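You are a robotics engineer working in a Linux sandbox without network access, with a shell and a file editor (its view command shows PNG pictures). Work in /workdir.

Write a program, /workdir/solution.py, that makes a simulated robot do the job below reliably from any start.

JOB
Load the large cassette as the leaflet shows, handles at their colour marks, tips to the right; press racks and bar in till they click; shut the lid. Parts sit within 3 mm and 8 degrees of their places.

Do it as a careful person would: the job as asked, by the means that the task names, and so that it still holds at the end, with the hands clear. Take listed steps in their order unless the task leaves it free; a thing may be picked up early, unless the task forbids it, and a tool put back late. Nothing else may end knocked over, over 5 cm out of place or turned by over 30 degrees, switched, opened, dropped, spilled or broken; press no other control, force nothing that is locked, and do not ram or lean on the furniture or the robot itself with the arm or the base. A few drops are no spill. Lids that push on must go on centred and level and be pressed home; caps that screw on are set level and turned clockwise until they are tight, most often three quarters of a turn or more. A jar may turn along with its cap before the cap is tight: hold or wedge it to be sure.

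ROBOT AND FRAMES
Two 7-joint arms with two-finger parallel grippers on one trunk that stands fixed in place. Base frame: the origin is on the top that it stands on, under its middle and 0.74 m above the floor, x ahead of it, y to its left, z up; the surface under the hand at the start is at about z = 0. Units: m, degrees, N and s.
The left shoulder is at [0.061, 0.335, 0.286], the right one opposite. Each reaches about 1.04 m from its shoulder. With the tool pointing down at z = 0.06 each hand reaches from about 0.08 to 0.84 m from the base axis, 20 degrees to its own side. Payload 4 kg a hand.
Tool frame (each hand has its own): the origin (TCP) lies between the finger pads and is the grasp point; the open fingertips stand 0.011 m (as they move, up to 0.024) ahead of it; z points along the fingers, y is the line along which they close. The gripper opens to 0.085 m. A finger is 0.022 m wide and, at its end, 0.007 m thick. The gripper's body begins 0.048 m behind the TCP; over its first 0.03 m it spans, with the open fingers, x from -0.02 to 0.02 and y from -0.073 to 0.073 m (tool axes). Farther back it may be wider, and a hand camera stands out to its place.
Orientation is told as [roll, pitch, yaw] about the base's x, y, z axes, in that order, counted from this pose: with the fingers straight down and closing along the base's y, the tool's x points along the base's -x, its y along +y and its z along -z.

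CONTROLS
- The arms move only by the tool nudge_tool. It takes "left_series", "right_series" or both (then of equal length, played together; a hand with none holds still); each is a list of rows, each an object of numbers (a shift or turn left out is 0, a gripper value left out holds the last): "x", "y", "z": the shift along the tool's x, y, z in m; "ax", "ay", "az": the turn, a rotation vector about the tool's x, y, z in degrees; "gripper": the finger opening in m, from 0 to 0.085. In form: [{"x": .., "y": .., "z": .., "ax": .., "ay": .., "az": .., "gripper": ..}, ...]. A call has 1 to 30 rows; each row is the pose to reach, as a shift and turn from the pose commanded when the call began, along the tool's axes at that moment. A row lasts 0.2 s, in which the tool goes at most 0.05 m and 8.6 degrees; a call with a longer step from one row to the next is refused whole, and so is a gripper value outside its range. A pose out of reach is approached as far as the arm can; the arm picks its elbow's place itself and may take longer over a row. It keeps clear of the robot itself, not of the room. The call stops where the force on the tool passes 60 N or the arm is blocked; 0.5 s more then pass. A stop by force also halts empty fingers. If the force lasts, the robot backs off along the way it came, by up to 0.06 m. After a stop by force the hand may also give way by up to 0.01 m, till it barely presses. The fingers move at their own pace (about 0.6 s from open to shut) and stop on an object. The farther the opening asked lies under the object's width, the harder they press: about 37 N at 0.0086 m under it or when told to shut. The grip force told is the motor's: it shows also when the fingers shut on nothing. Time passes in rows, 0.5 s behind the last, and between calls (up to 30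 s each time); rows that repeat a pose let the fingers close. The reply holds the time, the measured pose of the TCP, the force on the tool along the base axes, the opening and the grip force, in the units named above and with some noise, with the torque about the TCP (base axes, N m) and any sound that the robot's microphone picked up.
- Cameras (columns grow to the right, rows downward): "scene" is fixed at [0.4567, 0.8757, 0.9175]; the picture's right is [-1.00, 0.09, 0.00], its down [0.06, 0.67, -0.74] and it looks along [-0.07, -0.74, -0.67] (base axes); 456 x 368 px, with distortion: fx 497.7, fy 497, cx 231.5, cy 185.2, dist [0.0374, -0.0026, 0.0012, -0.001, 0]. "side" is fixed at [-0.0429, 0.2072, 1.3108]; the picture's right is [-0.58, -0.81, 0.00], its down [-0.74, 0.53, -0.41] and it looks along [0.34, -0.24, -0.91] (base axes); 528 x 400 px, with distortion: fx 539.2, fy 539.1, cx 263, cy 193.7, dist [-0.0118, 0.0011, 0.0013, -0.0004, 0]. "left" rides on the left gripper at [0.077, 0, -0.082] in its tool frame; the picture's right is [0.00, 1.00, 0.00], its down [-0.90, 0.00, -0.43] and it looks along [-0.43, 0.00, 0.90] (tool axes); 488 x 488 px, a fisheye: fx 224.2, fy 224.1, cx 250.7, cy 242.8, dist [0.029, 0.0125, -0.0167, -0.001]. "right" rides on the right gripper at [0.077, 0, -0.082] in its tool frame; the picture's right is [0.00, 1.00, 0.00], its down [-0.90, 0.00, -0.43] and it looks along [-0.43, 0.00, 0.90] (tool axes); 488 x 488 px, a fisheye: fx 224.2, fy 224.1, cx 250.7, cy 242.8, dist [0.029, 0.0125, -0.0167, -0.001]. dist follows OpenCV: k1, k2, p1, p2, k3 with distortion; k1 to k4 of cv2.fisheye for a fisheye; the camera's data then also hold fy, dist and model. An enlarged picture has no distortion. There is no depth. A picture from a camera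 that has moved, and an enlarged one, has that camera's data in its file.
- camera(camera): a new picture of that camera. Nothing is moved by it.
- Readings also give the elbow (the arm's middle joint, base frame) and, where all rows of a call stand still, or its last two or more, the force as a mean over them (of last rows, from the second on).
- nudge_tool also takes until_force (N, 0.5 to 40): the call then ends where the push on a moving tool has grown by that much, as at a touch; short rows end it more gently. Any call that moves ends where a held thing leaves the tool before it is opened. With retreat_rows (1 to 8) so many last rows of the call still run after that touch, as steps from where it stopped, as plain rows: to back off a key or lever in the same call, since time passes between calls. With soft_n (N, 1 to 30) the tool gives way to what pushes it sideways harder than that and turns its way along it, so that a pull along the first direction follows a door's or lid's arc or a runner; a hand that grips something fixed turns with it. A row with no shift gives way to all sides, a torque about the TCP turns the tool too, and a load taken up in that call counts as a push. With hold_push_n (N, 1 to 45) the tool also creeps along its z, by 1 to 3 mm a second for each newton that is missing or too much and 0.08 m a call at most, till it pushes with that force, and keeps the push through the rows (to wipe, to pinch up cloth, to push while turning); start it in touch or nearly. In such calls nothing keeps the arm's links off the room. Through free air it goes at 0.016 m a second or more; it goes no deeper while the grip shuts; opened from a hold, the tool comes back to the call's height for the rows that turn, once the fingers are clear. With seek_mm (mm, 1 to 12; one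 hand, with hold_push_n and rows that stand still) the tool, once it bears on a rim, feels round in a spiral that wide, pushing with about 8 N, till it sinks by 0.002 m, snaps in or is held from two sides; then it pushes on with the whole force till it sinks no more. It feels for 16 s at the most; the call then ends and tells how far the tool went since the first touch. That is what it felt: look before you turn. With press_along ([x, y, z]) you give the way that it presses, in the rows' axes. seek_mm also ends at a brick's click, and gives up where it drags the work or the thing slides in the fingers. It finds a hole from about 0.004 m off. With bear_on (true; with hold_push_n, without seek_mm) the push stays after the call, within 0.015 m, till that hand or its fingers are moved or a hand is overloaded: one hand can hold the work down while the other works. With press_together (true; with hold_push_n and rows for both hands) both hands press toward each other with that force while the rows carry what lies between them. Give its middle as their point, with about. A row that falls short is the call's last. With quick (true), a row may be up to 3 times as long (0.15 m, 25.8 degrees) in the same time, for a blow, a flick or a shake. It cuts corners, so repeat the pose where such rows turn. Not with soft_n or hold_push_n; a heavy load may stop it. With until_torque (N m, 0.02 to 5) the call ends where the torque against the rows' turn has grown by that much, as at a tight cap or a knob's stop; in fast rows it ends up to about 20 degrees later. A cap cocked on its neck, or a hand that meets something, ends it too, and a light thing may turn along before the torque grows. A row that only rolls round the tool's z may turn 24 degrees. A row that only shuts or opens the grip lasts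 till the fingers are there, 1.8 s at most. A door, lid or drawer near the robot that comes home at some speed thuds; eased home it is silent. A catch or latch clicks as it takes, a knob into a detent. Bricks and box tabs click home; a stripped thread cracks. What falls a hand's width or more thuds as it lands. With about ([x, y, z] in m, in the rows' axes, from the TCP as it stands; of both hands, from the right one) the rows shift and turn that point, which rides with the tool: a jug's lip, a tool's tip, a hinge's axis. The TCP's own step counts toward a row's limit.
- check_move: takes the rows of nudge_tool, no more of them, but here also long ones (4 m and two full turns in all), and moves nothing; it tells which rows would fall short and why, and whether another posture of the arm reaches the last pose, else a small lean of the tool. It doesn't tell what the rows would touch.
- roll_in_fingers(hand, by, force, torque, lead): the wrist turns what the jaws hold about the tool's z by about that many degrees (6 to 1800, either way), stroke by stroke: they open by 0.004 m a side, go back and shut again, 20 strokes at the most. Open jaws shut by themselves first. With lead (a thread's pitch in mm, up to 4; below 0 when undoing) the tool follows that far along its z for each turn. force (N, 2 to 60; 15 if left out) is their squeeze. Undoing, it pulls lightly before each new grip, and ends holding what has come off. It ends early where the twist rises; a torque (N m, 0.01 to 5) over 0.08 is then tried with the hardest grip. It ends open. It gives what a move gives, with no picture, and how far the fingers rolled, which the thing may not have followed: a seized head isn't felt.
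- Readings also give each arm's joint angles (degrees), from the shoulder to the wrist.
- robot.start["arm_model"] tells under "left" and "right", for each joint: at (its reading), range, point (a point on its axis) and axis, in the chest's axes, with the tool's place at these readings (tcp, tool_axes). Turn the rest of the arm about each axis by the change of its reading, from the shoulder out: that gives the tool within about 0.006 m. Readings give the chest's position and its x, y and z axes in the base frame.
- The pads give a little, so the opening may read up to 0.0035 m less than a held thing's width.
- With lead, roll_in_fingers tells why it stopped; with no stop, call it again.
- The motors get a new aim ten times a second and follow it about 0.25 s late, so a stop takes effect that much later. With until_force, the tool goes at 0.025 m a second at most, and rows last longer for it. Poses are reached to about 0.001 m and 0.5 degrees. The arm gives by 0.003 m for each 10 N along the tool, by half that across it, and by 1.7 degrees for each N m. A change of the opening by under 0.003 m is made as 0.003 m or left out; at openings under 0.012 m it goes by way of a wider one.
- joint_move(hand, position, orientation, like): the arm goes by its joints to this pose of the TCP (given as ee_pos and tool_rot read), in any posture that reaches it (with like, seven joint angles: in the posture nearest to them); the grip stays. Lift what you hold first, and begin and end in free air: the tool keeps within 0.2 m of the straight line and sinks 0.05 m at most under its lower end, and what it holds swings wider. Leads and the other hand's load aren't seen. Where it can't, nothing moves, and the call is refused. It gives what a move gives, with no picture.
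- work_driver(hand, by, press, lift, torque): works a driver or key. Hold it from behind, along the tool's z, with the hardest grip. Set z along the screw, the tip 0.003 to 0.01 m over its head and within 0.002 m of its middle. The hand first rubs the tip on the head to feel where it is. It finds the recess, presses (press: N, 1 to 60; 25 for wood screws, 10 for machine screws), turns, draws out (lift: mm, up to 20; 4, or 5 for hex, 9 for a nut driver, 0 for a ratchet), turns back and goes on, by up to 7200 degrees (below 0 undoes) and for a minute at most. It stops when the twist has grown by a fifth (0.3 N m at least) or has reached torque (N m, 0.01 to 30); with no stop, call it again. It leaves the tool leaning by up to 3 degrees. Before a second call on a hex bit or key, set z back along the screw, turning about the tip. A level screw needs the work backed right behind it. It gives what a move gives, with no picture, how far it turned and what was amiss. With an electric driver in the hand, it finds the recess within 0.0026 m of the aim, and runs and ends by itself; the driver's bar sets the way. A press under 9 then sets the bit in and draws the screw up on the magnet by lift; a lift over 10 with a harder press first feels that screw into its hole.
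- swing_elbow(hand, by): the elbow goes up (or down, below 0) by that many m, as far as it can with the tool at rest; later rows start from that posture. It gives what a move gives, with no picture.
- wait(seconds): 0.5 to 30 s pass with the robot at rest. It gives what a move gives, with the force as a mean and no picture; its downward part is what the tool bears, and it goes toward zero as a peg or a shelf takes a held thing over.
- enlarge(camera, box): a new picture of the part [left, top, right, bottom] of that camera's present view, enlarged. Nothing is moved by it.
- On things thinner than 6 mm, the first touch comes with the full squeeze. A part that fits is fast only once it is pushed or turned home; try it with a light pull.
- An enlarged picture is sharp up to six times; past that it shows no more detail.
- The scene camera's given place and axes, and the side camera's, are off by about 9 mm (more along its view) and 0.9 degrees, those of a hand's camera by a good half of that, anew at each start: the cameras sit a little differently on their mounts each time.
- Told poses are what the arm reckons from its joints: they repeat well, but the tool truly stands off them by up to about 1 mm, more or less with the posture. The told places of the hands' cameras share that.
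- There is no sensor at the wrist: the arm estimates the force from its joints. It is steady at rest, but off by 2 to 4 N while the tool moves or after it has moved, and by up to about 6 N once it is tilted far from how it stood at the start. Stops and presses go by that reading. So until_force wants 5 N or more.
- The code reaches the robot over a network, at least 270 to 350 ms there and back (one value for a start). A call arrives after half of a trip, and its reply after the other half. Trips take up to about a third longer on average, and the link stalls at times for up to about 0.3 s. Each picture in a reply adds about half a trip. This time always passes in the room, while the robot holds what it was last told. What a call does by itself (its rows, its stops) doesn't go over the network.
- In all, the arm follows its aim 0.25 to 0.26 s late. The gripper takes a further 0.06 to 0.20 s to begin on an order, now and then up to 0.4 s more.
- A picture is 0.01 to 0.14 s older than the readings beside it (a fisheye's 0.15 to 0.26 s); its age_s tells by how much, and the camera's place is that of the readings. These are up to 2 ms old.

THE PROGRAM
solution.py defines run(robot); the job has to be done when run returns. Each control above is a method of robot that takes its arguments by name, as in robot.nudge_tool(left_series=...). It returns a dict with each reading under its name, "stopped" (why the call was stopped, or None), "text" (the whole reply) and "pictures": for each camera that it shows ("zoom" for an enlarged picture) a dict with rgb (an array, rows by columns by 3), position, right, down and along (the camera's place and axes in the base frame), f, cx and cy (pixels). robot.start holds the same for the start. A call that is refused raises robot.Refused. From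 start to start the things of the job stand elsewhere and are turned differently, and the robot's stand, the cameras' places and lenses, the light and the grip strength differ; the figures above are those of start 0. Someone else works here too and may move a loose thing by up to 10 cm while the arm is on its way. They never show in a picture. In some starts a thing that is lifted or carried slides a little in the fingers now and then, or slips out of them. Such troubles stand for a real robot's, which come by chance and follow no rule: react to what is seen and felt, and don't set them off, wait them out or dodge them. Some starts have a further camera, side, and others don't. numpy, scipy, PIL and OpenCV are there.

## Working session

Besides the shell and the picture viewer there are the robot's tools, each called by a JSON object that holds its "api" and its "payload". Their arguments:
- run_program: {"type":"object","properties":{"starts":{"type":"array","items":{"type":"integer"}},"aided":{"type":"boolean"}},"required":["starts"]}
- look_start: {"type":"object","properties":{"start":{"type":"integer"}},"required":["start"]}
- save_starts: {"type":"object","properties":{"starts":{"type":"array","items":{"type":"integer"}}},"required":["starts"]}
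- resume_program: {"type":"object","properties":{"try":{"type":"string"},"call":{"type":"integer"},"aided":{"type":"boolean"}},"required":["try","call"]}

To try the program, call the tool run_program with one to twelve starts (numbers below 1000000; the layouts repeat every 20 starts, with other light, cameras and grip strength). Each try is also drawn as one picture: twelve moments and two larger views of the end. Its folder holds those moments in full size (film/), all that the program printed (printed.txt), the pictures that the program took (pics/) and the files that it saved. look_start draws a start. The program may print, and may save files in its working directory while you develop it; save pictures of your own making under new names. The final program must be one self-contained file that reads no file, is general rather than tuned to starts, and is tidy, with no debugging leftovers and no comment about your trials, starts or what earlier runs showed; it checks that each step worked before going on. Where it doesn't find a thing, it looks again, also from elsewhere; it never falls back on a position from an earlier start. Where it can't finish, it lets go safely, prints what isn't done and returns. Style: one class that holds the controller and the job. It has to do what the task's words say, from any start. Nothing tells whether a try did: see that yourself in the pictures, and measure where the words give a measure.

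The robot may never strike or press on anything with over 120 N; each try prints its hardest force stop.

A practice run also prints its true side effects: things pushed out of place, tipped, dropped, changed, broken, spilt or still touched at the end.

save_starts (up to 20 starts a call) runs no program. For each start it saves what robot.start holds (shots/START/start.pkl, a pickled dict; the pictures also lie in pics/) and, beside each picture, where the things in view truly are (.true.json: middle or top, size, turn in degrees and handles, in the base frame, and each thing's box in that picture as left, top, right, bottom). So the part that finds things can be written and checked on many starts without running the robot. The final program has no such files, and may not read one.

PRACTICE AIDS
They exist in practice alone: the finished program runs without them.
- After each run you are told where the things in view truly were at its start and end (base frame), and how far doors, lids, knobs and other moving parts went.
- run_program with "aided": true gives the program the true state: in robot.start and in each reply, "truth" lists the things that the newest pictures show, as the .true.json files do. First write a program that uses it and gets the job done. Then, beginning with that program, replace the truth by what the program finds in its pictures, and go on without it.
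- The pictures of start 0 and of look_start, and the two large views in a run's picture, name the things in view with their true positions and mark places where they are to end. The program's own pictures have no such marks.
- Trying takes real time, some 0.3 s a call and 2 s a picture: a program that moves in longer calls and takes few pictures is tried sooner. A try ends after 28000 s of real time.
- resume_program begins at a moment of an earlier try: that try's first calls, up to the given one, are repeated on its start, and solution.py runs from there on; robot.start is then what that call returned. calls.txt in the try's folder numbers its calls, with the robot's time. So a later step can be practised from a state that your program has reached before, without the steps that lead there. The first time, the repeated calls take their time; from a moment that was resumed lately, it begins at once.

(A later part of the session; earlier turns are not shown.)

```bash
cd /workdir/dev; f() { n=$(grep -n -m1 '!! .*fell short' ../runs/021_start$1/trace.txt | cut -d: -f1); sed -n "$((n-$2)),$((n+$3))p" ../runs/021_start$1/trace.txt | grep -v "enlarge\|camera\|fit_cas\|measure\|seat_err" | sed -E 's/ F \[[^]]*\] g [0-9.]*//; s/right hand out of reach, approached as far as the arm can/oor/; s/, /,/g; s/ nudge//' | cut -c1-170; }; f 38 12 12; tail -3 ../runs/021_start38/trace.txt | cut -c1-250; echo; f 109 8 24
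```

```text
#283 nudge t=483 [0.3629, -0.1732, 0.2607] [-25.1, -39.6, 114.2] F [-1.1, 1.3, 0.5] g 0.0157 q [52, 48, 109, 132, 117, -117, -176] right hand out of reach, approached as far as the arm can: row 1 (row 1: joint 6, 7 at its end (1 is at the shoulder); 
#284 nudge t=484 [0.3632, -0.1733, 0.2626] [-25.7, -39.7, 114.5] F [-1.3, 1.4, 0.9] g 0.0157 q [52, 47, 109, 132, 117, -117, -175] right hand out of reach, approached as far as the arm can: row 1 (row 1: joint 6, 7 at its end (1 is at the shoulder); 
#285 nudge t=485 [0.3623, -0.1741, 0.2646] [-25.7, -39.7, 114.5] F [-1.5, 1.5, 1.3] g 0.0157 q [52, 47, 110, 132, 117, -117, -176] right hand out of reach, approached as far as the arm can: row 1 (row 1: joint 6, 7 at its end (1 is at the shoulder); 
sed: invalid option -- '1'
Usage: sed [OPTION]... {script-only-if-no-other-script} [input-file]...

  -n, --quiet, --silent
                 suppress automatic printing of pattern space
      --debug
                 annotate program execution
  -e script, --expression=script
                 add the script to the commands to be executed
  -f script-file, --file=script-file
                 add the contents of script-file to the commands to be executed
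  --follow-symlinks
                 follow symlinks when processing in place
  -i[SUFFIX], --in-place[=SUFFIX]
                 edit files in place (makes backup if SUFFIX supplied)
  -l N, --line-length=N
                 specify the desired line-wrap length for the 'l' command
  --posix
                 disable all GNU extensions.
  -E, -r, --regexp-extended
                 use extended regular expressions in the script
                 (for portability use POSIX -E).
  -s, --separate
                 consider files as separate rather than as a single,
                 continuous long stream.
      --sandbox
                 operate in sandbox mode (disable e/r/w commands).
  -u, --unbuffered
                 load minimal amounts of data from the input files and flush
                 the output buffers more often
  -z, --null-data
                 separate lines by NUL characters
      --help     display this help and exit
      --version  output version information and exit

If no -e, --expression, -f, or --file option is given, then the first
non-option argument is taken as the sed script to interpret.  All
remaining arguments are names of input files; if no input files are
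specified, then the standard input is read.

GNU sed home page: <https://www.gnu.org/software/sed/>.
General help using GNU software: <https://www.gnu.org/gethelp/>.
sed: invalid option -- '8'
Usage: sed [OPTION]... {script-only-if-no-other-script} [input-file]...

  -n, --quiet, --silent
                 suppress automatic printing of pattern space
      --debug
                 annotate program execution
  -e script, --expression=script
                 add the script to the commands to be executed
  -f script-file, --file=script-file
                 add the contents of script-file to the commands to be executed
  --follow-symlinks
                 follow symlinks when processing in place
  -i[SUFFIX], --in-place[=SUFFIX]
                 edit files in place (makes backup if SUFFIX supplied)
  -l N, --line-length=N
                 specify the desired line-wrap length for the 'l' command
  --posix
                 disable all GNU extensions.
  -E, -r, --regexp-extended
                 use extended regular expressions in the script
                 (for portability use POSIX -E).
  -s, --separate
                 consider files as separate rather than as a single,
                 continuous long stream.
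      --sandbox
                 operate in sandbox mode (disable e/r/w commands).
  -u, --unbuffered
                 load minimal amounts of data from the input files and flush
                 the output buffers more often
  -z, --null-data
                 separate lines by NUL characters
      --help     display this help and exit
      --version  output version information and exit

If no -e, --expression, -f, or --file option is given, then the first
non-option argument is taken as the sed script to interpret.  All
remaining arguments are names of input files; if no input files are
specified, then the standard input is read.

GNU sed home page: <https://www.gnu.org/software/sed/>.
General help using GNU software: <https://www.gnu.org/gethelp/>.
```

```bash
cd /workdir/dev; cat > fs.sh <<'E'
#!/bin/bash
# fs.sh RUN START before after : lines round the first "fell short"/"fall short"
T=/workdir/runs/$1_start$2/trace.txt
n=$(grep -n -m1 -E 'joint.* at its end|out of reach.*row [2-9]' $T | cut -d: -f1); n=${5:-${n:-40}}
sed -n "$((n-$3)),$((n+$4))p" $T | grep -v "enlarge\|camera\|fit_cas\|measure\|seat_err" | sed -E 's/ F \[[^]]*\] g [0-9.]*//; s/right hand out of reach, approached as far as the arm can/oor/; s/, /,/g; s/ nudge//; s/\(1 is at.*//; s/ t=[0-9]+//' | cut -c1-150
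E
chmod +x fs.sh; ./fs.sh 021 38 12 5; echo; ./fs.sh 021 109 8 14
```

```text
   check_grasp  -> . in tool P(-0.0017 -0.0003 -0.0254 y179.5 p40.1 r-27.6) ov=0.79/0.76
>> insert []
#249 [0.393,-0.1191,0.0975] [-18.2,-38.7,107.5] q [23,36,29,136,91,-58,-176] 
   check_grasp  -> . in tool P(-0.0020 0.0002 -0.0242 y179.7 p39.9 r-27.7) ov=0.82/0.76
#252 [0.3904,-0.1183,0.0594] [-17.6,-38.4,106.7] q [21,43,27,136,83,-59,-167] 
#253 [0.3901,-0.1175,0.0394] [-17.7,-38.5,106.9] q [21,47,27,136,80,-61,-163] 
#254 [0.39,-0.1175,0.0374] [-17.7,-38.5,107.4] q [21,48,27,136,80,-61,-163] 
#255 [0.3878,-0.1305,0.0526] [-17.8,-38.5,107.3] q [19,45,28,137,84,-61,-165] 
#256 [0.3845,-0.1498,0.0755] [-17.9,-38.4,107.3] q [18,41,31,137,91,-61,-167] 
#257 [0.3839,-0.1504,0.1575] [-18.0,-38.4,107.3] q [49,64,98,135,103,-117,-176] oor: row 3 (row 3: joint 6,7 at its end 
#258 [0.3825,-0.1525,0.167] [-18.5,-38.5,107.8] q [49,62,99,135,104,-117,-175] oor: row 1 (row 1: joint 6,7 at its end 
#259 [0.3806,-0.1537,0.1753] [-19.0,-38.7,108.1] q [49,61,100,135,105,-117,-175] oor: row 1 (row 1: joint 6,7 at its end 
#260 [0.3805,-0.1546,0.1797] [-19.2,-38.7,108.6] q [49,60,100,134,106,-117,-175] oor: row 1 (row 1: joint 6,7 at its end 
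#261 [0.3796,-0.1554,0.1844] [-19.1,-38.7,108.6] q [50,60,101,134,107,-117,-176] oor: row 1 (row 1: joint 6,7 at its end 
#262 [0.3787,-0.1562,0.1895] [-19.7,-38.9,109.0] q [50,59,101,134,107,-117,-176] oor: row 1 (row 1: joint 6,7 at its end 
sed: invalid option -- '7'
Usage: sed [OPTION]... {script-only-if-no-other-script} [input-file]...

  -n, --quiet, --silent
                 suppress automatic printing of pattern space
      --debug
                 annotate program execution
  -e script, --expression=script
                 add the script to the commands to be executed
  -f script-file, --file=script-file
                 add the contents of script-file to the commands to be executed
  --follow-symlinks
                 follow symlinks when processing in place
  -i[SUFFIX], --in-place[=SUFFIX]
                 edit files in place (makes backup if SUFFIX supplied)
  -l N, --line-length=N
                 specify the desired line-wrap length for the 'l' command
  --posix
                 disable all GNU extensions.
  -E, -r, --regexp-extended
                 use extended regular expressions in the script
                 (for portability use POSIX -E).
  -s, --separate
                 consider files as separate rather than as a single,
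                 continuous long stream.
      --sandbox
                 operate in sandbox mode (disable e/r/w commands).
  -u, --unbuffered
                 load minimal amounts of data from the input files and flush
                 the output buffers more often
  -z, --null-data
                 separate lines by NUL characters
      --help     display this help and exit
      --version  output version information and exit

If no -e, --expression, -f, or --file option is given, then the first
non-option argument is taken as the sed script to interpret.  All
remaining arguments are names of input files; if no input files are
specified, then the standard input is read.

GNU sed home page: <https://www.gnu.org/software/sed/>.
General help using GNU software: <https://www.gnu.org/gethelp/>.
```

```bash
cd /workdir; wc -l src/*; cat src/a_head.py src/b_arm.py
```

```text
  209 src/a_head.py
  372 src/b_arm.py
  461 src/c_see.py
  151 src/d_find.py
  127 src/e_plan.py
  210 src/f_do.py
  129 src/g_job.py
 1659 total
"""Load the large instrument cassette as its leaflet shows, and shut the lid.

The right arm does the work, guided by its hand camera; the left arm stands aside.
Lengths are in metres, angles in degrees, and a pose is a 4 x 4 matrix.

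The cassette's frame has its origin on the table, x to the right and y towards the hinge.
A part's frame has its origin in its middle and x along it (towards an instrument's tip).
"""
import copy
import itertools
import re
from types import SimpleNamespace

import cv2
import numpy as np
from scipy import ndimage
from scipy.spatial.transform import Rotation

X, Y, Z = np.eye(3)
DOWN = np.diag([-1.0, 1.0, -1.0, 1.0])

# The robot.
SHOULDER = np.array([0.06, -0.335, 0.286])
UPPER_ARM, FOREARM, HAND = 0.4208, 0.3143, 0.3095
HOME = (0.42, -0.2, 0.40)
LEFT_PARK = (0.25, 0.58, 0.40)
WIDE_OPEN = 0.085
FINGER_HALF_WIDTH = 0.011
STIFFNESS = 2800.0

# The room.
CEILING = 0.36
CELL = 0.02
ROOM_CORNER = np.array([-0.2, -1.1, 0.0])
ROOM_CELLS = (55, 85, 28)
SURVEY_SPOTS = ((0.33, 0.17), (0.33, -0.04), (0.36, -0.25), (0.33, -0.46), (0.26, -0.67))

# Hue and least saturation of each colour, once the table is balanced to TABLE_RGB.
TABLE_RGB = np.array([0.838, 1.0, 0.919])
HUES = {"red": (3, 0.33), "orange": (30, 0.42), "yellow": (52, 0.40), "green": (141, 0.36),
        "teal": (186, 0.39), "blue": (215, 0.37), "purple": (264, 0.23)}
HANDLE_COLOURS = ("black", "purple", "green", "red", "yellow", "blue")

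# The cassette.
FLOOR = 0.006
ROWS = (np.arange(6) - 2.5) * 0.025
MARK_X = -0.083
SLOTS_X = (-0.060, -0.014, 0.0, 0.014, 0.060, 0.072, 0.084)
SLOTS_Y = (-0.060, -0.020, 0.020, 0.060)
RACK_X, RACK_Z = 0.037, 0.0148
HANDLE_X, HANDLE_Z = -0.015, 0.019
BAR_Z = 0.0294
HINGE = (0.0, 0.092, 0.037)
LID_OPEN = 112.0
TOOTH = 0.0144

# Handling.
APPROACH = 0.06     # How far off the hand waits before it goes in.
BERTH = 0.02        # How far it keeps from things on its way.
DETOUR = 7.0        # The cost of setting a part aside to take it anew.
FULL_PRESS = 47.0   # The force at which a press gives up, in newtons.
ATTEMPTS = 30       # The most steps to be spent on one part.


def frame(shift=(0, 0, 0), turn=(0, 0, 0)):
    """Poses from shifts and rotation vectors."""
    shift, turn = np.broadcast_arrays(np.asarray(shift, float), np.asarray(turn, float))
    pose = np.zeros(shift.shape[:-1] + (4, 4))
    turns = Rotation.from_rotvec(np.radians(turn).reshape(-1, 3))
    pose[..., :3, :3] = turns.as_matrix().reshape(shift.shape + (3,))
    pose[..., :3, 3] = shift
    pose[..., 3, 3] = 1
    return pose


def inverse(pose):
    return np.linalg.inv(pose)


def offset(origin, pose):
    """Shift and rotation vector that lead from origin to pose, along the origin's axes."""
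    step = inverse(origin) @ pose
    return np.r_[step[:3, 3], Rotation.from_matrix(step[:3, :3]).as_rotvec(degrees=True)]


def moved(pose, points):
    """Points (n x 3) carried by a pose, or by each of several."""
    return np.asarray(points) @ np.swapaxes(pose[..., :3, :3], -1, -2) + pose[..., None, :3, 3]


def length(vectors):
    return np.linalg.norm(vectors, axis=-1)


def unit(vectors):
    return vectors / np.maximum(length(vectors), 1e-9)[..., None]


def wrap(angle):
    return (angle + 180) % 360 - 180


def bearing(vectors):
    return np.degrees(np.arctan2(vectors[..., 1], vectors[..., 0]))


def about(axis, angles):
    """Poses that turn about an axis."""
    return frame(turn=np.multiply.outer(angles, axis))


def roll_of(pose):
    """How far a frame is turned about its x axis, counted from z pointing up."""
    return np.degrees(np.arctan2(pose[2, 1], pose[2, 2]))


def grid(*axes):
    """All combinations of the given values, one to a row."""
    return np.stack(np.meshgrid(*axes, indexing="ij"), -1).reshape(-1, len(axes)).astype(float)


def box(pose, middle, half, rounding=0.0):
    """A solid: a box about a point in the given frame, with a layer all round it."""
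    return SimpleNamespace(pose=pose @ frame(middle), half=np.array(half), rounding=rounding)


def corners(solid, extra=0.0):
    half = solid.half + solid.rounding + extra
    return moved(solid.pose, grid((-1, 1), (-1, 1), (-1, 1)) * half)


def loft(rings):
    """A shape that spans rings of corners: its faces, and points along its edges."""
    vertices, count = np.vstack(rings), len(rings[0])
    loops = np.arange(len(vertices)).reshape(-1, count)
    sides = [[near[i - 1], near[i], far[i], far[i - 1]]
             for near, far in zip(loops, loops[1:]) for i in range(count)]
    edges = {frozenset((side[i - 1], side[i])) for side in sides for i in range(4)}
    rims = []
    for first, second in vertices[sorted(map(sorted, edges))]:
        steps = int(np.ceil(length(second - first) / 0.002))
        rims.append(first + np.outer((np.arange(steps) + 0.5) / steps, second - first))
    return SimpleNamespace(vertices=vertices, rims=np.vstack(rims), half=vertices.max(0),
                           faces=sides + [loops[0], loops[-1]])


def prism(outline, half_depth, axis):
    """A flat outline drawn out along an axis; both are given in millimetres."""
    return loft([np.insert(np.array(outline, float), axis, side * half_depth, axis=1) / 1000
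                 for side in (-1, 1)])


def lathe(*profile):
    """A round shape from places along x and radii, in millimetres."""
    return loft([np.insert(radius * RING, 0, x, axis=1) / 1000 for x, radius in profile])


def settle(misfit, slack, noise, start):
    """Robust least squares: values within about their slack of 0 that make misfit small."""
    slack = np.asarray(slack, float)
    values = start / slack
    for _ in range(4):
        errors = misfit(values * slack)
        slopes = np.stack([(misfit((values + 0.01 * nudge) * slack) - errors) / 0.01
                           for nudge in np.eye(len(slack))], 1)
        weighted = slopes.T * (0.1 / (noise ** 2 + errors ** 2))
        values = values - np.linalg.solve(weighted @ slopes + np.eye(len(slack)),
                                          weighted @ errors + values)
    return values * slack


def sample(image, pixels):
    """An image's values at pixels (column, row), interpolated."""
    return ndimage.map_coordinates(image, np.moveaxis(pixels[..., ::-1], -1, 0), order=1,
                                   mode="nearest")


def lookup(mask, pixels):
    """A mask's values at pixels (column, row); beyond the picture, those at its border."""
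    column, row = np.moveaxis(np.rint(pixels).astype(int).clip(0, len(mask) - 1), -1, 0)
    return mask[row, column]


def grown(mask, radius):
    """A mask widened by so many pixels."""
    return cv2.distanceTransform((~mask).astype(np.uint8), cv2.DIST_L2, 3) <= radius


RING = about(Z, np.arange(16) * 22.5)[:, :2, 0]
NOTCH = [(-7.2, 8.8), (-5.3, 6.1), (-5.3, 4.4), (-4.6, 1.75), (-2.65, -0.2), (0, -0.9),
         (2.65, -0.2), (4.6, 1.75), (5.3, 4.4), (5.3, 6.1), (7.2, 8.8)]
RACK = prism([(78, 8.8), (78, -8.8), (-78, -8.8), (-78, 8.8)]
             + [(1000 * row + x, z) for row in ROWS for x, z in NOTCH], 6, 1)
BAR = prism([(-86, -7), (86, -7), (86, 7), (-86, 7)], 5, 2)
TAB = prism([(-20, -9.5), (20, -9.5), (20, 9.5), (-20, 9.5)], 2, 2)
HANDLE = lathe((-60, 3.8), (-58.5, 5), (59.5, 5), (61.8, 4))
COLLAR = lathe((61.8, 4), (69, 1))

# Points on the edges of the cassette's colour marks and floor slots, with their outward normals.
PATCHES = ([(MARK_X, row, FLOOR + 0.00035, 0.013, 0.008) for row in ROWS]
           + [(x, y, FLOOR, 0.002, 0.016) for x in SLOTS_X for y in SLOTS_Y])
EDGES = np.array([(x + side * half_x, y + share * half_y, z, side, 0, 0) if across else
                  (x + share * half_x, y + side * half_y, z, 0, side, 0)
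                  for x, y, z, half_x, half_y in PATCHES for side in (-1, 1)
                  for across in (True, False)
                  for share in ((-0.7, -0.25, 0.25, 0.7) if across or half_x > 0.01 else (0,))])
# The same for the far side and the tip of a finger's pad, counted from the middle of the tip.
PAD_EDGES = np.array([(-0.0106, -y, 0, -1, 0, 0) for y in np.linspace(0.006, 0.03, 30)]
                     + [(x, 0.0002, 0, 0, 1, 0) for x in np.linspace(-0.006, 0.006, 30)])


class CassetteLoader:
    """Controls the robot and does the job. A step that goes wrong raises RuntimeError."""

    def __init__(self, robot):
        self.robot = robot
        self.reading = robot.start
        self.opening = WIDE_OPEN
        self.clicked = False
        self.lens = robot.start["pictures"]["right"]
        self.mount = inverse(self.tool) @ self.told_eye(self.lens)
        self.mount_error = np.eye(4)
        self.balance = None
        self.room = None
        self.survey_views = []
        self.cassette = None
        self.tray_in_doubt = False
        self.marks = HANDLE_COLOURS
        self.lid_angle = LID_OPEN
        self.latched = False
        self.rest = None
        self.held = None
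        self.grasp = None
        self.racks = [self.new_part(f"{which} rack", "teal", RACK, RACK_Z)
                      for which in ("first", "second")]
        self.instruments = [self.new_part(f"{colour} instrument", colour, HANDLE, HANDLE_Z)
                            for colour in HANDLE_COLOURS]
        self.bar = self.new_part("holding bar", "orange", BAR, BAR_Z)
        self.parts = self.racks + self.instruments + [self.bar]

    @staticmethod
    def new_part(name, colour, shape, seat_height):
        """A part's record; its seat is the pose in the cassette's frame where it has been put."""
        return SimpleNamespace(name=name, colour=colour, shape=shape, seat_height=seat_height,
                               pose=None, seat=None, plan=None, tried_grasps=[], detours=0,
                               presses=0, done=False)

    # ------------------------------------------------------------------ moving

    def pose_of(self, hand):
        turn = Rotation.from_euler("xyz", self.reading[f"{hand}_tool_rot"], degrees=True)
        return frame(self.reading[f"{hand}_ee_pos"], turn.as_rotvec(degrees=True)) @ DOWN

    @property
    def tool(self):
        return self.pose_of("right")

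    @property
    def force(self):
        return np.array(self.reading["right_ft_force"])

    def note(self, reading):
        """Keep the robot's newest reading, any click in it, and where the held part now is."""
        self.reading = reading
        self.clicked |= bool(re.search("heard:.*(click|snap)", reading["text"]))
        if self.held:
            self.held.pose = self.tool @ inverse(self.grasp)

    def nudge(self, steps, hand="right", **options):
        """Play steps (shift and turn along the tool's axes); True if nothing stopped them."""
        rows = [dict(zip(("x", "y", "z", "ax", "ay", "az"), map(float, step))) for step in steps]
        self.note(self.robot.nudge_tool(**{f"{hand}_series": rows}, **options))
        return not self.reading["stopped"]

    def set_fingers(self, opening):
        """Open or shut the fingers; a small change is exact only by way of a wider opening."""
        widths = [opening]
        if 0 < abs(opening - self.opening) < 0.0035:
            widths.insert(0, min(opening + 0.007, WIDE_OPEN))
        self.opening = opening
        self.note(self.robot.nudge_tool(right_series=[{"gripper": float(w)} for w in widths]))

    def follow(self, poses, hand="right"):
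        """Run through up to 30 closely spaced poses in free air."""
        start = self.pose_of(hand)
        if not self.nudge([offset(start, pose) for pose in poses], hand):
            raise RuntimeError(self.reading["stopped"])
        miss = offset(poses[-1], self.pose_of(hand))
        if length(miss[:3]) > 0.006 or length(miss[3:]) > 2.5:
            raise RuntimeError("the arm fell short")

    def raise_elbow(self):
        """Swing the elbow back up if it has drifted to one side."""
        if length(self.postures(self.tool[None])[1][0] - self.reading["right_elbow"]) > 0.09:
            self.note(self.robot.swing_elbow(hand="right", by=0.3))

    def glide(self, *goals, step=0.02):
        """Go straight from one pose to the next."""
        stops = (self.tool,) + goals
        self.follow(np.concatenate([self.line(a, b, step) for a, b in zip(stops, stops[1:])]))

    def feel(self, goal, force):
        """Go slowly towards a pose; True if the hand met something on the way."""
        steps = [offset(self.tool, pose) for pose in self.line(self.tool, goal, 0.003)]
        return not self.nudge(steps[:30], until_force=force)

    def sink(self, depth):
        """Move the hand's aim straight down (or up, below 0), whatever it bears on."""
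        return self.nudge([np.r_[-depth * self.tool[2, :3], 0, 0, 0]])

    def press(self, idle_force):
        """Press down in small steps until something clicks, then ease off."""
        for _ in range(18):
            if self.clicked or self.force[2] - idle_force > FULL_PRESS or not self.sink(0.002):
                break
        self.sink(min(idle_force - self.force[2], 0) / STIFFNESS)

    @staticmethod
    def line(start, goal, step):
        """Evenly spaced poses from start (left out) to goal."""
        change = offset(start, goal)
        count = int(max(length(change[:3]) / step, length(change[3:]) / 7)) + 1
        steps = np.outer(np.arange(1, count + 1) / count, change)
        return start @ frame(steps[:, :3], steps[:, 3:])

    def rise(self):
        """Take the hand well above the work."""
        if self.tool[2, 3] < 0.22:
            self.steer(frame((0.25 - self.tool[2, 3]) * Z) @ self.tool)

    def go_home(self):
        """Rise above everything, then go by the joints into an easy posture."""
        self.rise()
        self.glide(frame((HOME[2] - self.tool[2, 3]) * Z) @ self.tool, step=0.04)
        joints = self.postures(frame([HOME], 180 * Z) @ DOWN)[0][0]
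        self.note(self.robot.joint_move(hand="right", position=list(HOME),
                                        orientation=[0, 0, 180], like=joints.tolist()))

    def unwind(self):
        """Go home if the shoulder or the wrist has flipped over, near to a joint's limit."""
        joints = self.reading["right_joint angles"]
        if abs(joints[0] - self.postures(self.tool[None])[0][0, 0]) > 90 or joints[5] < 0:
            self.go_home()

    def travel(self, goal):
        """Take the hand to a pose, by way of home if it is empty and the arm needs that."""
        if not self.held:
            self.unwind()
        self.steer(goal)

    def park_left_arm(self):
        start = self.pose_of("left")
        raised = frame((LEFT_PARK[2] - start[2, 3]) * Z) @ start
        self.follow(np.concatenate([self.line(start, raised, 0.04),
                                    self.line(raised, frame(LEFT_PARK) @ DOWN, 0.04)]), "left")

    # ------------------------------------------------------------------ the arm and its room

    @staticmethod
    def fingertip(opening):
        """How far the fingertips stand ahead of the grasp point."""
        return np.sqrt(0.0575 ** 2 - (opening / 2 - 0.0055) ** 2) - 0.0335

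    def hand_balls(self, opening):
        """Balls (x, y, z, radius) that fill the hand, in the tool frame."""
        pad, tip = opening / 2, self.fingertip(opening)
        crank = (0.056 + 0.15 * pad, -0.066 - 0.45 * pad)
        links = [((pad + 0.0035, tip - 0.003), (pad + 0.0035, tip - 0.035), 0.0035, 0.0078, 9, 4),
                 ((pad + 0.009, tip - 0.012), (pad + 0.010, tip - 0.038), 0.005, 0.003, 5, 2),
                 ((pad + 0.008, tip - 0.044), (pad + 0.0255, tip - 0.051), 0.008, 0.007, 3, 2),
                 ((pad + 0.0255, tip - 0.051), crank, 0.008, 0.006, 5, 2),
                 ((pad + 0.008, tip - 0.047), (0.013, -0.07), 0.009, 0.011, 4, 2),
                 (crank, (0.03, -0.085), 0.012, 0.006, 3, 2)]
        balls = [(x, side * y, z, radius)
                 for start, end, radius, reach, along, across in links
                 for y, z in np.linspace(start, end, along)
                 for x in np.linspace(-reach, reach, across) for side in (-1, 1)]
        balls += [(0, 0, z, 0.039) for z in (-0.087, -0.11, -0.135)]
        balls += [(0, 0, z, 0.048) for z in (-0.17, -0.2, -0.23, -0.26)]
        balls += [(-0.042, 0, z, 0.018) for z in (-0.09, -0.11)]
        balls += [(0.077, 0, -0.095, 0.027), (0.05, 0, -0.12, 0.027)]
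        balls += [(0.06, y, -0.17, 0.03) for y in (-0.025, 0, 0.025)]
        return np.array(balls)

    def laden_balls(self):
        """Balls that fill the hand as it is now, and the part that it holds."""
        balls = self.hand_balls(self.reading["right_grip_width"])
        if not self.held:
            return balls
        half = self.held.shape.half
        radius = half[1:].mean()
        front = half[0] + (0.043 if self.held.shape is HANDLE else 0)
        spine = np.outer(np.linspace(radius - half[0], front - radius, 22), X)
        return np.r_[balls, np.c_[moved(inverse(self.grasp), spine), np.full(22, radius)]]

    def lid_pose(self, angle):
        """The lid's frame: its origin on the hinge, and the tab along -y."""
        return self.cassette @ frame(HINGE, -np.multiply.outer(angle, X))

    def lid_solid(self):
        return box(self.lid_pose(self.lid_angle), (0, -0.092, 0), (0.102, 0.09, 0.002))

    def walls(self):
        return ([box(self.cassette, (x, 0, 0.0175), (0.0018, 0.09, 0.0175))
                 for x in (-0.1003, 0.1003)]
                + [box(self.cassette, (0, y, 0.0175), (0.102, 0.0018, 0.0175))
                   for y in (-0.0883, 0.0883)])

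    def cassette_solids(self):
        """The cassette's floor, its walls, the bar's holders and the racks' channels."""
        solids = [box(self.cassette, (0, 0, 0.003), (0.102, 0.09, 0.003))] + self.walls()
        for side in (-1, 1):
            solids += [box(self.cassette, (0, side * 0.083, 0.028), (0.011, 0.004, 0.006)),
                       box(self.cassette, (side * RACK_X, 0, 0.0085), (0.0095, 0.0815, 0.0025))]
        return solids

    def part_solids(self, part):
        """Solids that hold a part; a loose instrument may have its tip at either end."""
        if part.shape is not HANDLE:
            return [box(part.pose, (0, 0, 0), part.shape.half)]
        tips = (0.081,) if part.seat is not None else (0.081, -0.081)
        return [box(part.pose, (0, 0, 0), (0.056, 0, 0), 0.005)] + [
            box(part.pose, (x, 0, 0), (0.021, 0.007, 0.003)) for x in tips]

    def loose_solids(self, without=None):
        """The parts, the instrument rest and the cassette's tray, as far as they are known."""
        solids = [solid for part in self.parts for solid in (
            self.part_solids(part) if part.pose is not None and part is not without else ())]
        if self.rest is not None:
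            solids.append(box(self.rest, (0, 0, 0.002), (0.065, 0.098, 0.002)))
            solids += [box(self.rest, (x, 0, 0.01), (0.004, 0.098, 0.01)) for x in (-0.048, 0.048)]
        return solids + (self.cassette_solids() if self.cassette is not None else [])

    def solids(self, without=None, lid=True):
        """All that is known to be in the hand's way."""
        base = np.eye(4)
        solids = [box(base, (0.3, 0, -0.5), (2, 2, 0.5)),
                  box(base, (-0.02, 0, 0.4), (0, 0, 0.4), 0.06)]
        for y in (-SHOULDER[1], SHOULDER[1]):
            solids += [box(base, (SHOULDER[0], y, 0.1), (0, 0, 0.1), 0.05),
                       box(base, (SHOULDER[0], y, 0.3), (0, 0, 0.05), 0.072)]
        if lid and self.cassette is not None:
            solids += [self.lid_solid(),
                       box(self.lid_pose(self.lid_angle), (0, -0.19, 0), (0.02, 0.01, 0.003))]
        return solids + self.loose_solids(without)

    @staticmethod
    def distance(points, solids):
        """How far each point is from the nearest solid; below 0 inside one."""
        columns = np.ascontiguousarray(points.reshape(-1, 3).T)
        nearest = np.full(columns.shape[1], np.inf)
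        for solid in solids:
            over = abs(solid.pose[:3, :3].T @ (columns - solid.pose[:3, 3:])) - solid.half[:, None]
            gap = np.sqrt((over.clip(0) ** 2).sum(0)) + over.max(0).clip(None, 0)
            nearest = np.minimum(nearest, gap - solid.rounding)
        return nearest.reshape(points.shape[:-1])

    def room_distance(self, points):
        """How far each point is from space that has not been seen to be empty."""
        if self.room is None:
            return points[..., 2] - CEILING
        cells = np.moveaxis((points - ROOM_CORNER) / CELL, -1, 0)
        return ndimage.map_coordinates(self.room, cells, order=1, mode="nearest")

    @staticmethod
    def twist(poses):
        """The hand's turn about the vertical, counted from the middle of the last joint's range."""
        wrist = poses[..., :3, 3] - HAND * poses[..., :3, 2]
        return wrap(CassetteLoader.coordinates(poses)[..., 5] - bearing(wrist - SHOULDER) - 180)

    @staticmethod
    def coordinates(poses):
        """Tool poses as position, lean from the vertical (two values) and yaw."""
        lean = np.degrees(np.arccos(-poses[..., 2, 2].clip(-1, 1)))[..., None]
        lean = lean * unit(np.cross(-Z, poses[..., :3, 2]))
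        yaw = bearing((frame(turn=-lean) @ poses @ DOWN)[..., :3, 0])
        return np.concatenate([poses[..., :3, 3], lean[..., :2], yaw[..., None]], -1)

    @staticmethod
    def poses_at(coordinates):
        lean = frame(coordinates[..., :3], coordinates[..., 3:] * (1, 1, 0))
        return lean @ frame(turn=coordinates[..., 3:] * Z) @ DOWN

    def postures(self, poses):
        """For each tool pose, the posture with the elbow up: its joint angles, elbow and cost."""
        wrist = poses[:, :3, 3] - HAND * poses[:, :3, 2] - SHOULDER
        span, heading = length(wrist), bearing(wrist)
        spread, bend = (np.degrees(np.arccos(np.clip(cosine, -1, 1))) for cosine in (
            (UPPER_ARM ** 2 + span ** 2 - FOREARM ** 2) / (2 * UPPER_ARM * span),
            (span ** 2 - UPPER_ARM ** 2 - FOREARM ** 2) / (2 * UPPER_ARM * FOREARM)))
        stoop = np.degrees(np.arccos(wrist[:, 2] / span)) - spread
        upper = about(Z, heading) @ about(Y, stoop)
        hand = inverse(upper @ about(Y, bend)) @ poses * (-1, -1, 1, 1)
        swivel, flex = -bearing(hand[:, :3, 2]), np.degrees(np.arccos(hand[:, 2, 2].clip(-1, 1)))
        twist = self.twist(poses)
        roll = twist + wrap(-bearing(hand[:, 2, :2] * (-1, 1)) - twist)
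        excess = [(0.275 - span) / 0.009, (span - 0.69) / 0.011, (abs(swivel) - 100) / 15,
                  (22 - flex) / 5, (flex - 95) / 6, (abs(roll) - 140) / 17, (12 - stoop) / 25]
        return (np.c_[heading, stoop, 0 * span, bend, swivel, flex, roll],
                SHOULDER + UPPER_ARM * upper[:, :3, 2],
                sum(np.maximum(over, 0) ** 2 for over in excess))

    def strain(self, poses, balls, solids, margin):
        """Costs of tool poses (n x 3): for the posture, for known solids and for unseen space."""
        _, elbow, posture = self.postures(poses)
        wrist = poses[:, :3, 3] - HAND * poses[:, :3, 2]
        forearm = np.linspace(wrist, elbow, 5, axis=1)
        points = np.concatenate([moved(poses, balls[:, :3]), forearm], 1)
        radii = np.r_[balls[:, 3], np.full(5, 0.062)]
        gaps = self.distance(points, solids) - radii
        known = 10 * np.maximum(1 - gaps / (margin + 0.25 * radii), 0).max(1) ** 2
        unseen = np.maximum(0.5 * margin + 1.2 * radii - self.room_distance(points), 0).max(1)
        return np.c_[posture, known, 150 * unseen + (unseen / 0.012) ** 2]

    def burden(self, stages, margin=0.001):
        """The cost of each candidate; a stage is its poses, the hand's balls and the solids."""
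        costs = np.array([self.strain(*stage, margin) for stage in stages])
        return costs[..., 0].max(0) + costs[..., 1:].sum((0, 2))

    def easiest(self, costs, stages, margin=0.001):
        """The index and whole cost of the best candidate, given what each costs by itself."""
        bounds = costs + np.max([self.postures(poses)[2] for poses, _, _ in stages], axis=0)
        best = None, np.inf
        for chunk in np.array_split(bounds.argsort(), len(costs) // 100 + 1)[:80]:
            if bounds[chunk[0]] < best[1]:
                totals = costs[chunk] + self.burden(
                    [(poses[chunk], balls, solids) for poses, balls, solids in stages], margin)
                best = min(best, (chunk[totals.argmin()], totals.min()), key=lambda pair: pair[1])
        return best

    def steer(self, goal):
        """Take the hand, and what it holds, to a pose by a short, low and clear way."""
        balls, solids = self.laden_balls(), self.solids(without=self.held)
        ends = np.array([self.tool, goal])
        start, end = self.coordinates(ends)
        twists = self.twist(ends)
        rolls = self.postures(ends)[0][:, 6]
        laps = 360 * round((self.reading["right_joint angles"][6] - rolls[0]) / 360)
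        swing = twists[1] - twists[0] - laps
        end[5] = start[5] + swing + wrap(end[5] - start[5] - swing)
        at_ends = self.strain(ends, balls, solids, BERTH)
        pace = 0.03 if self.held else 0.04
        legs = {}

        def leg(a, b):
            key = tuple(np.r_[a, b].round(4))
            if key not in legs:
                count = int(max(length(b[:3] - a[:3]) / pace, abs(b[3:] - a[3:]).sum() / 7.5)) + 1
                poses = self.poses_at(np.linspace(a, b, 2 * count + 1)[1:])
                # Only near its ends may the way come as close to known things as these do.
                shares = np.ones((len(poses), 2, 3))
                shares[..., 1] -= length(poses[:, None, :3, 3] - ends[:, :3, 3]) / 0.12
                excess = self.strain(poses, balls, solids, BERTH) - (shares.clip(0) * at_ends).max(1)
                legs[key] = poses[1::2], (excess.max(0) - 0.5).clip(0).sum()
            return legs[key]

        ring = np.radians(np.arange(0, 360, 45))
        asides = [np.zeros(6)] + [reach * np.r_[np.cos(angle), np.sin(angle), 0, 0, 0, 0]
                                  for reach in (0.07, 0.16) for angle in ring]
        routes = []
        for height, out, back in itertools.product(
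                (0, 0.1, 0.14, 0.19, 0.25, 0.3, CEILING + 0.05), asides, asides):
            route = np.array([start, start + out, end + back, end])
            route[1:3, 2] = route[1:3, 2].clip(height)
            effort = length(np.diff(route[:, :3], axis=0)).sum()
            routes.append((effort + 0.03 * (out.any() + back.any()) + bool(self.held) * height,
                           route))
        best_cost, best_route = np.inf, None
        for cost, route in sorted(routes, key=lambda entry: entry[0]):
            for first in (0, 2, 1):
                if cost < best_cost:
                    cost += 0.3 * leg(route[first], route[first + 1])[1]
            if cost < best_cost:
                best_cost, best_route = cost, route
        if best_cost > 6:
            raise RuntimeError("no clear way for the hand")
        poses = np.concatenate([leg(a, b)[0] for a, b in zip(best_route, best_route[1:])
                                if abs(a - b).max() > 1e-6] or [[goal]])
        for batch in np.array_split(poses, -(-len(poses) // 15)):
            self.follow(batch)
            self.raise_elbow()
```

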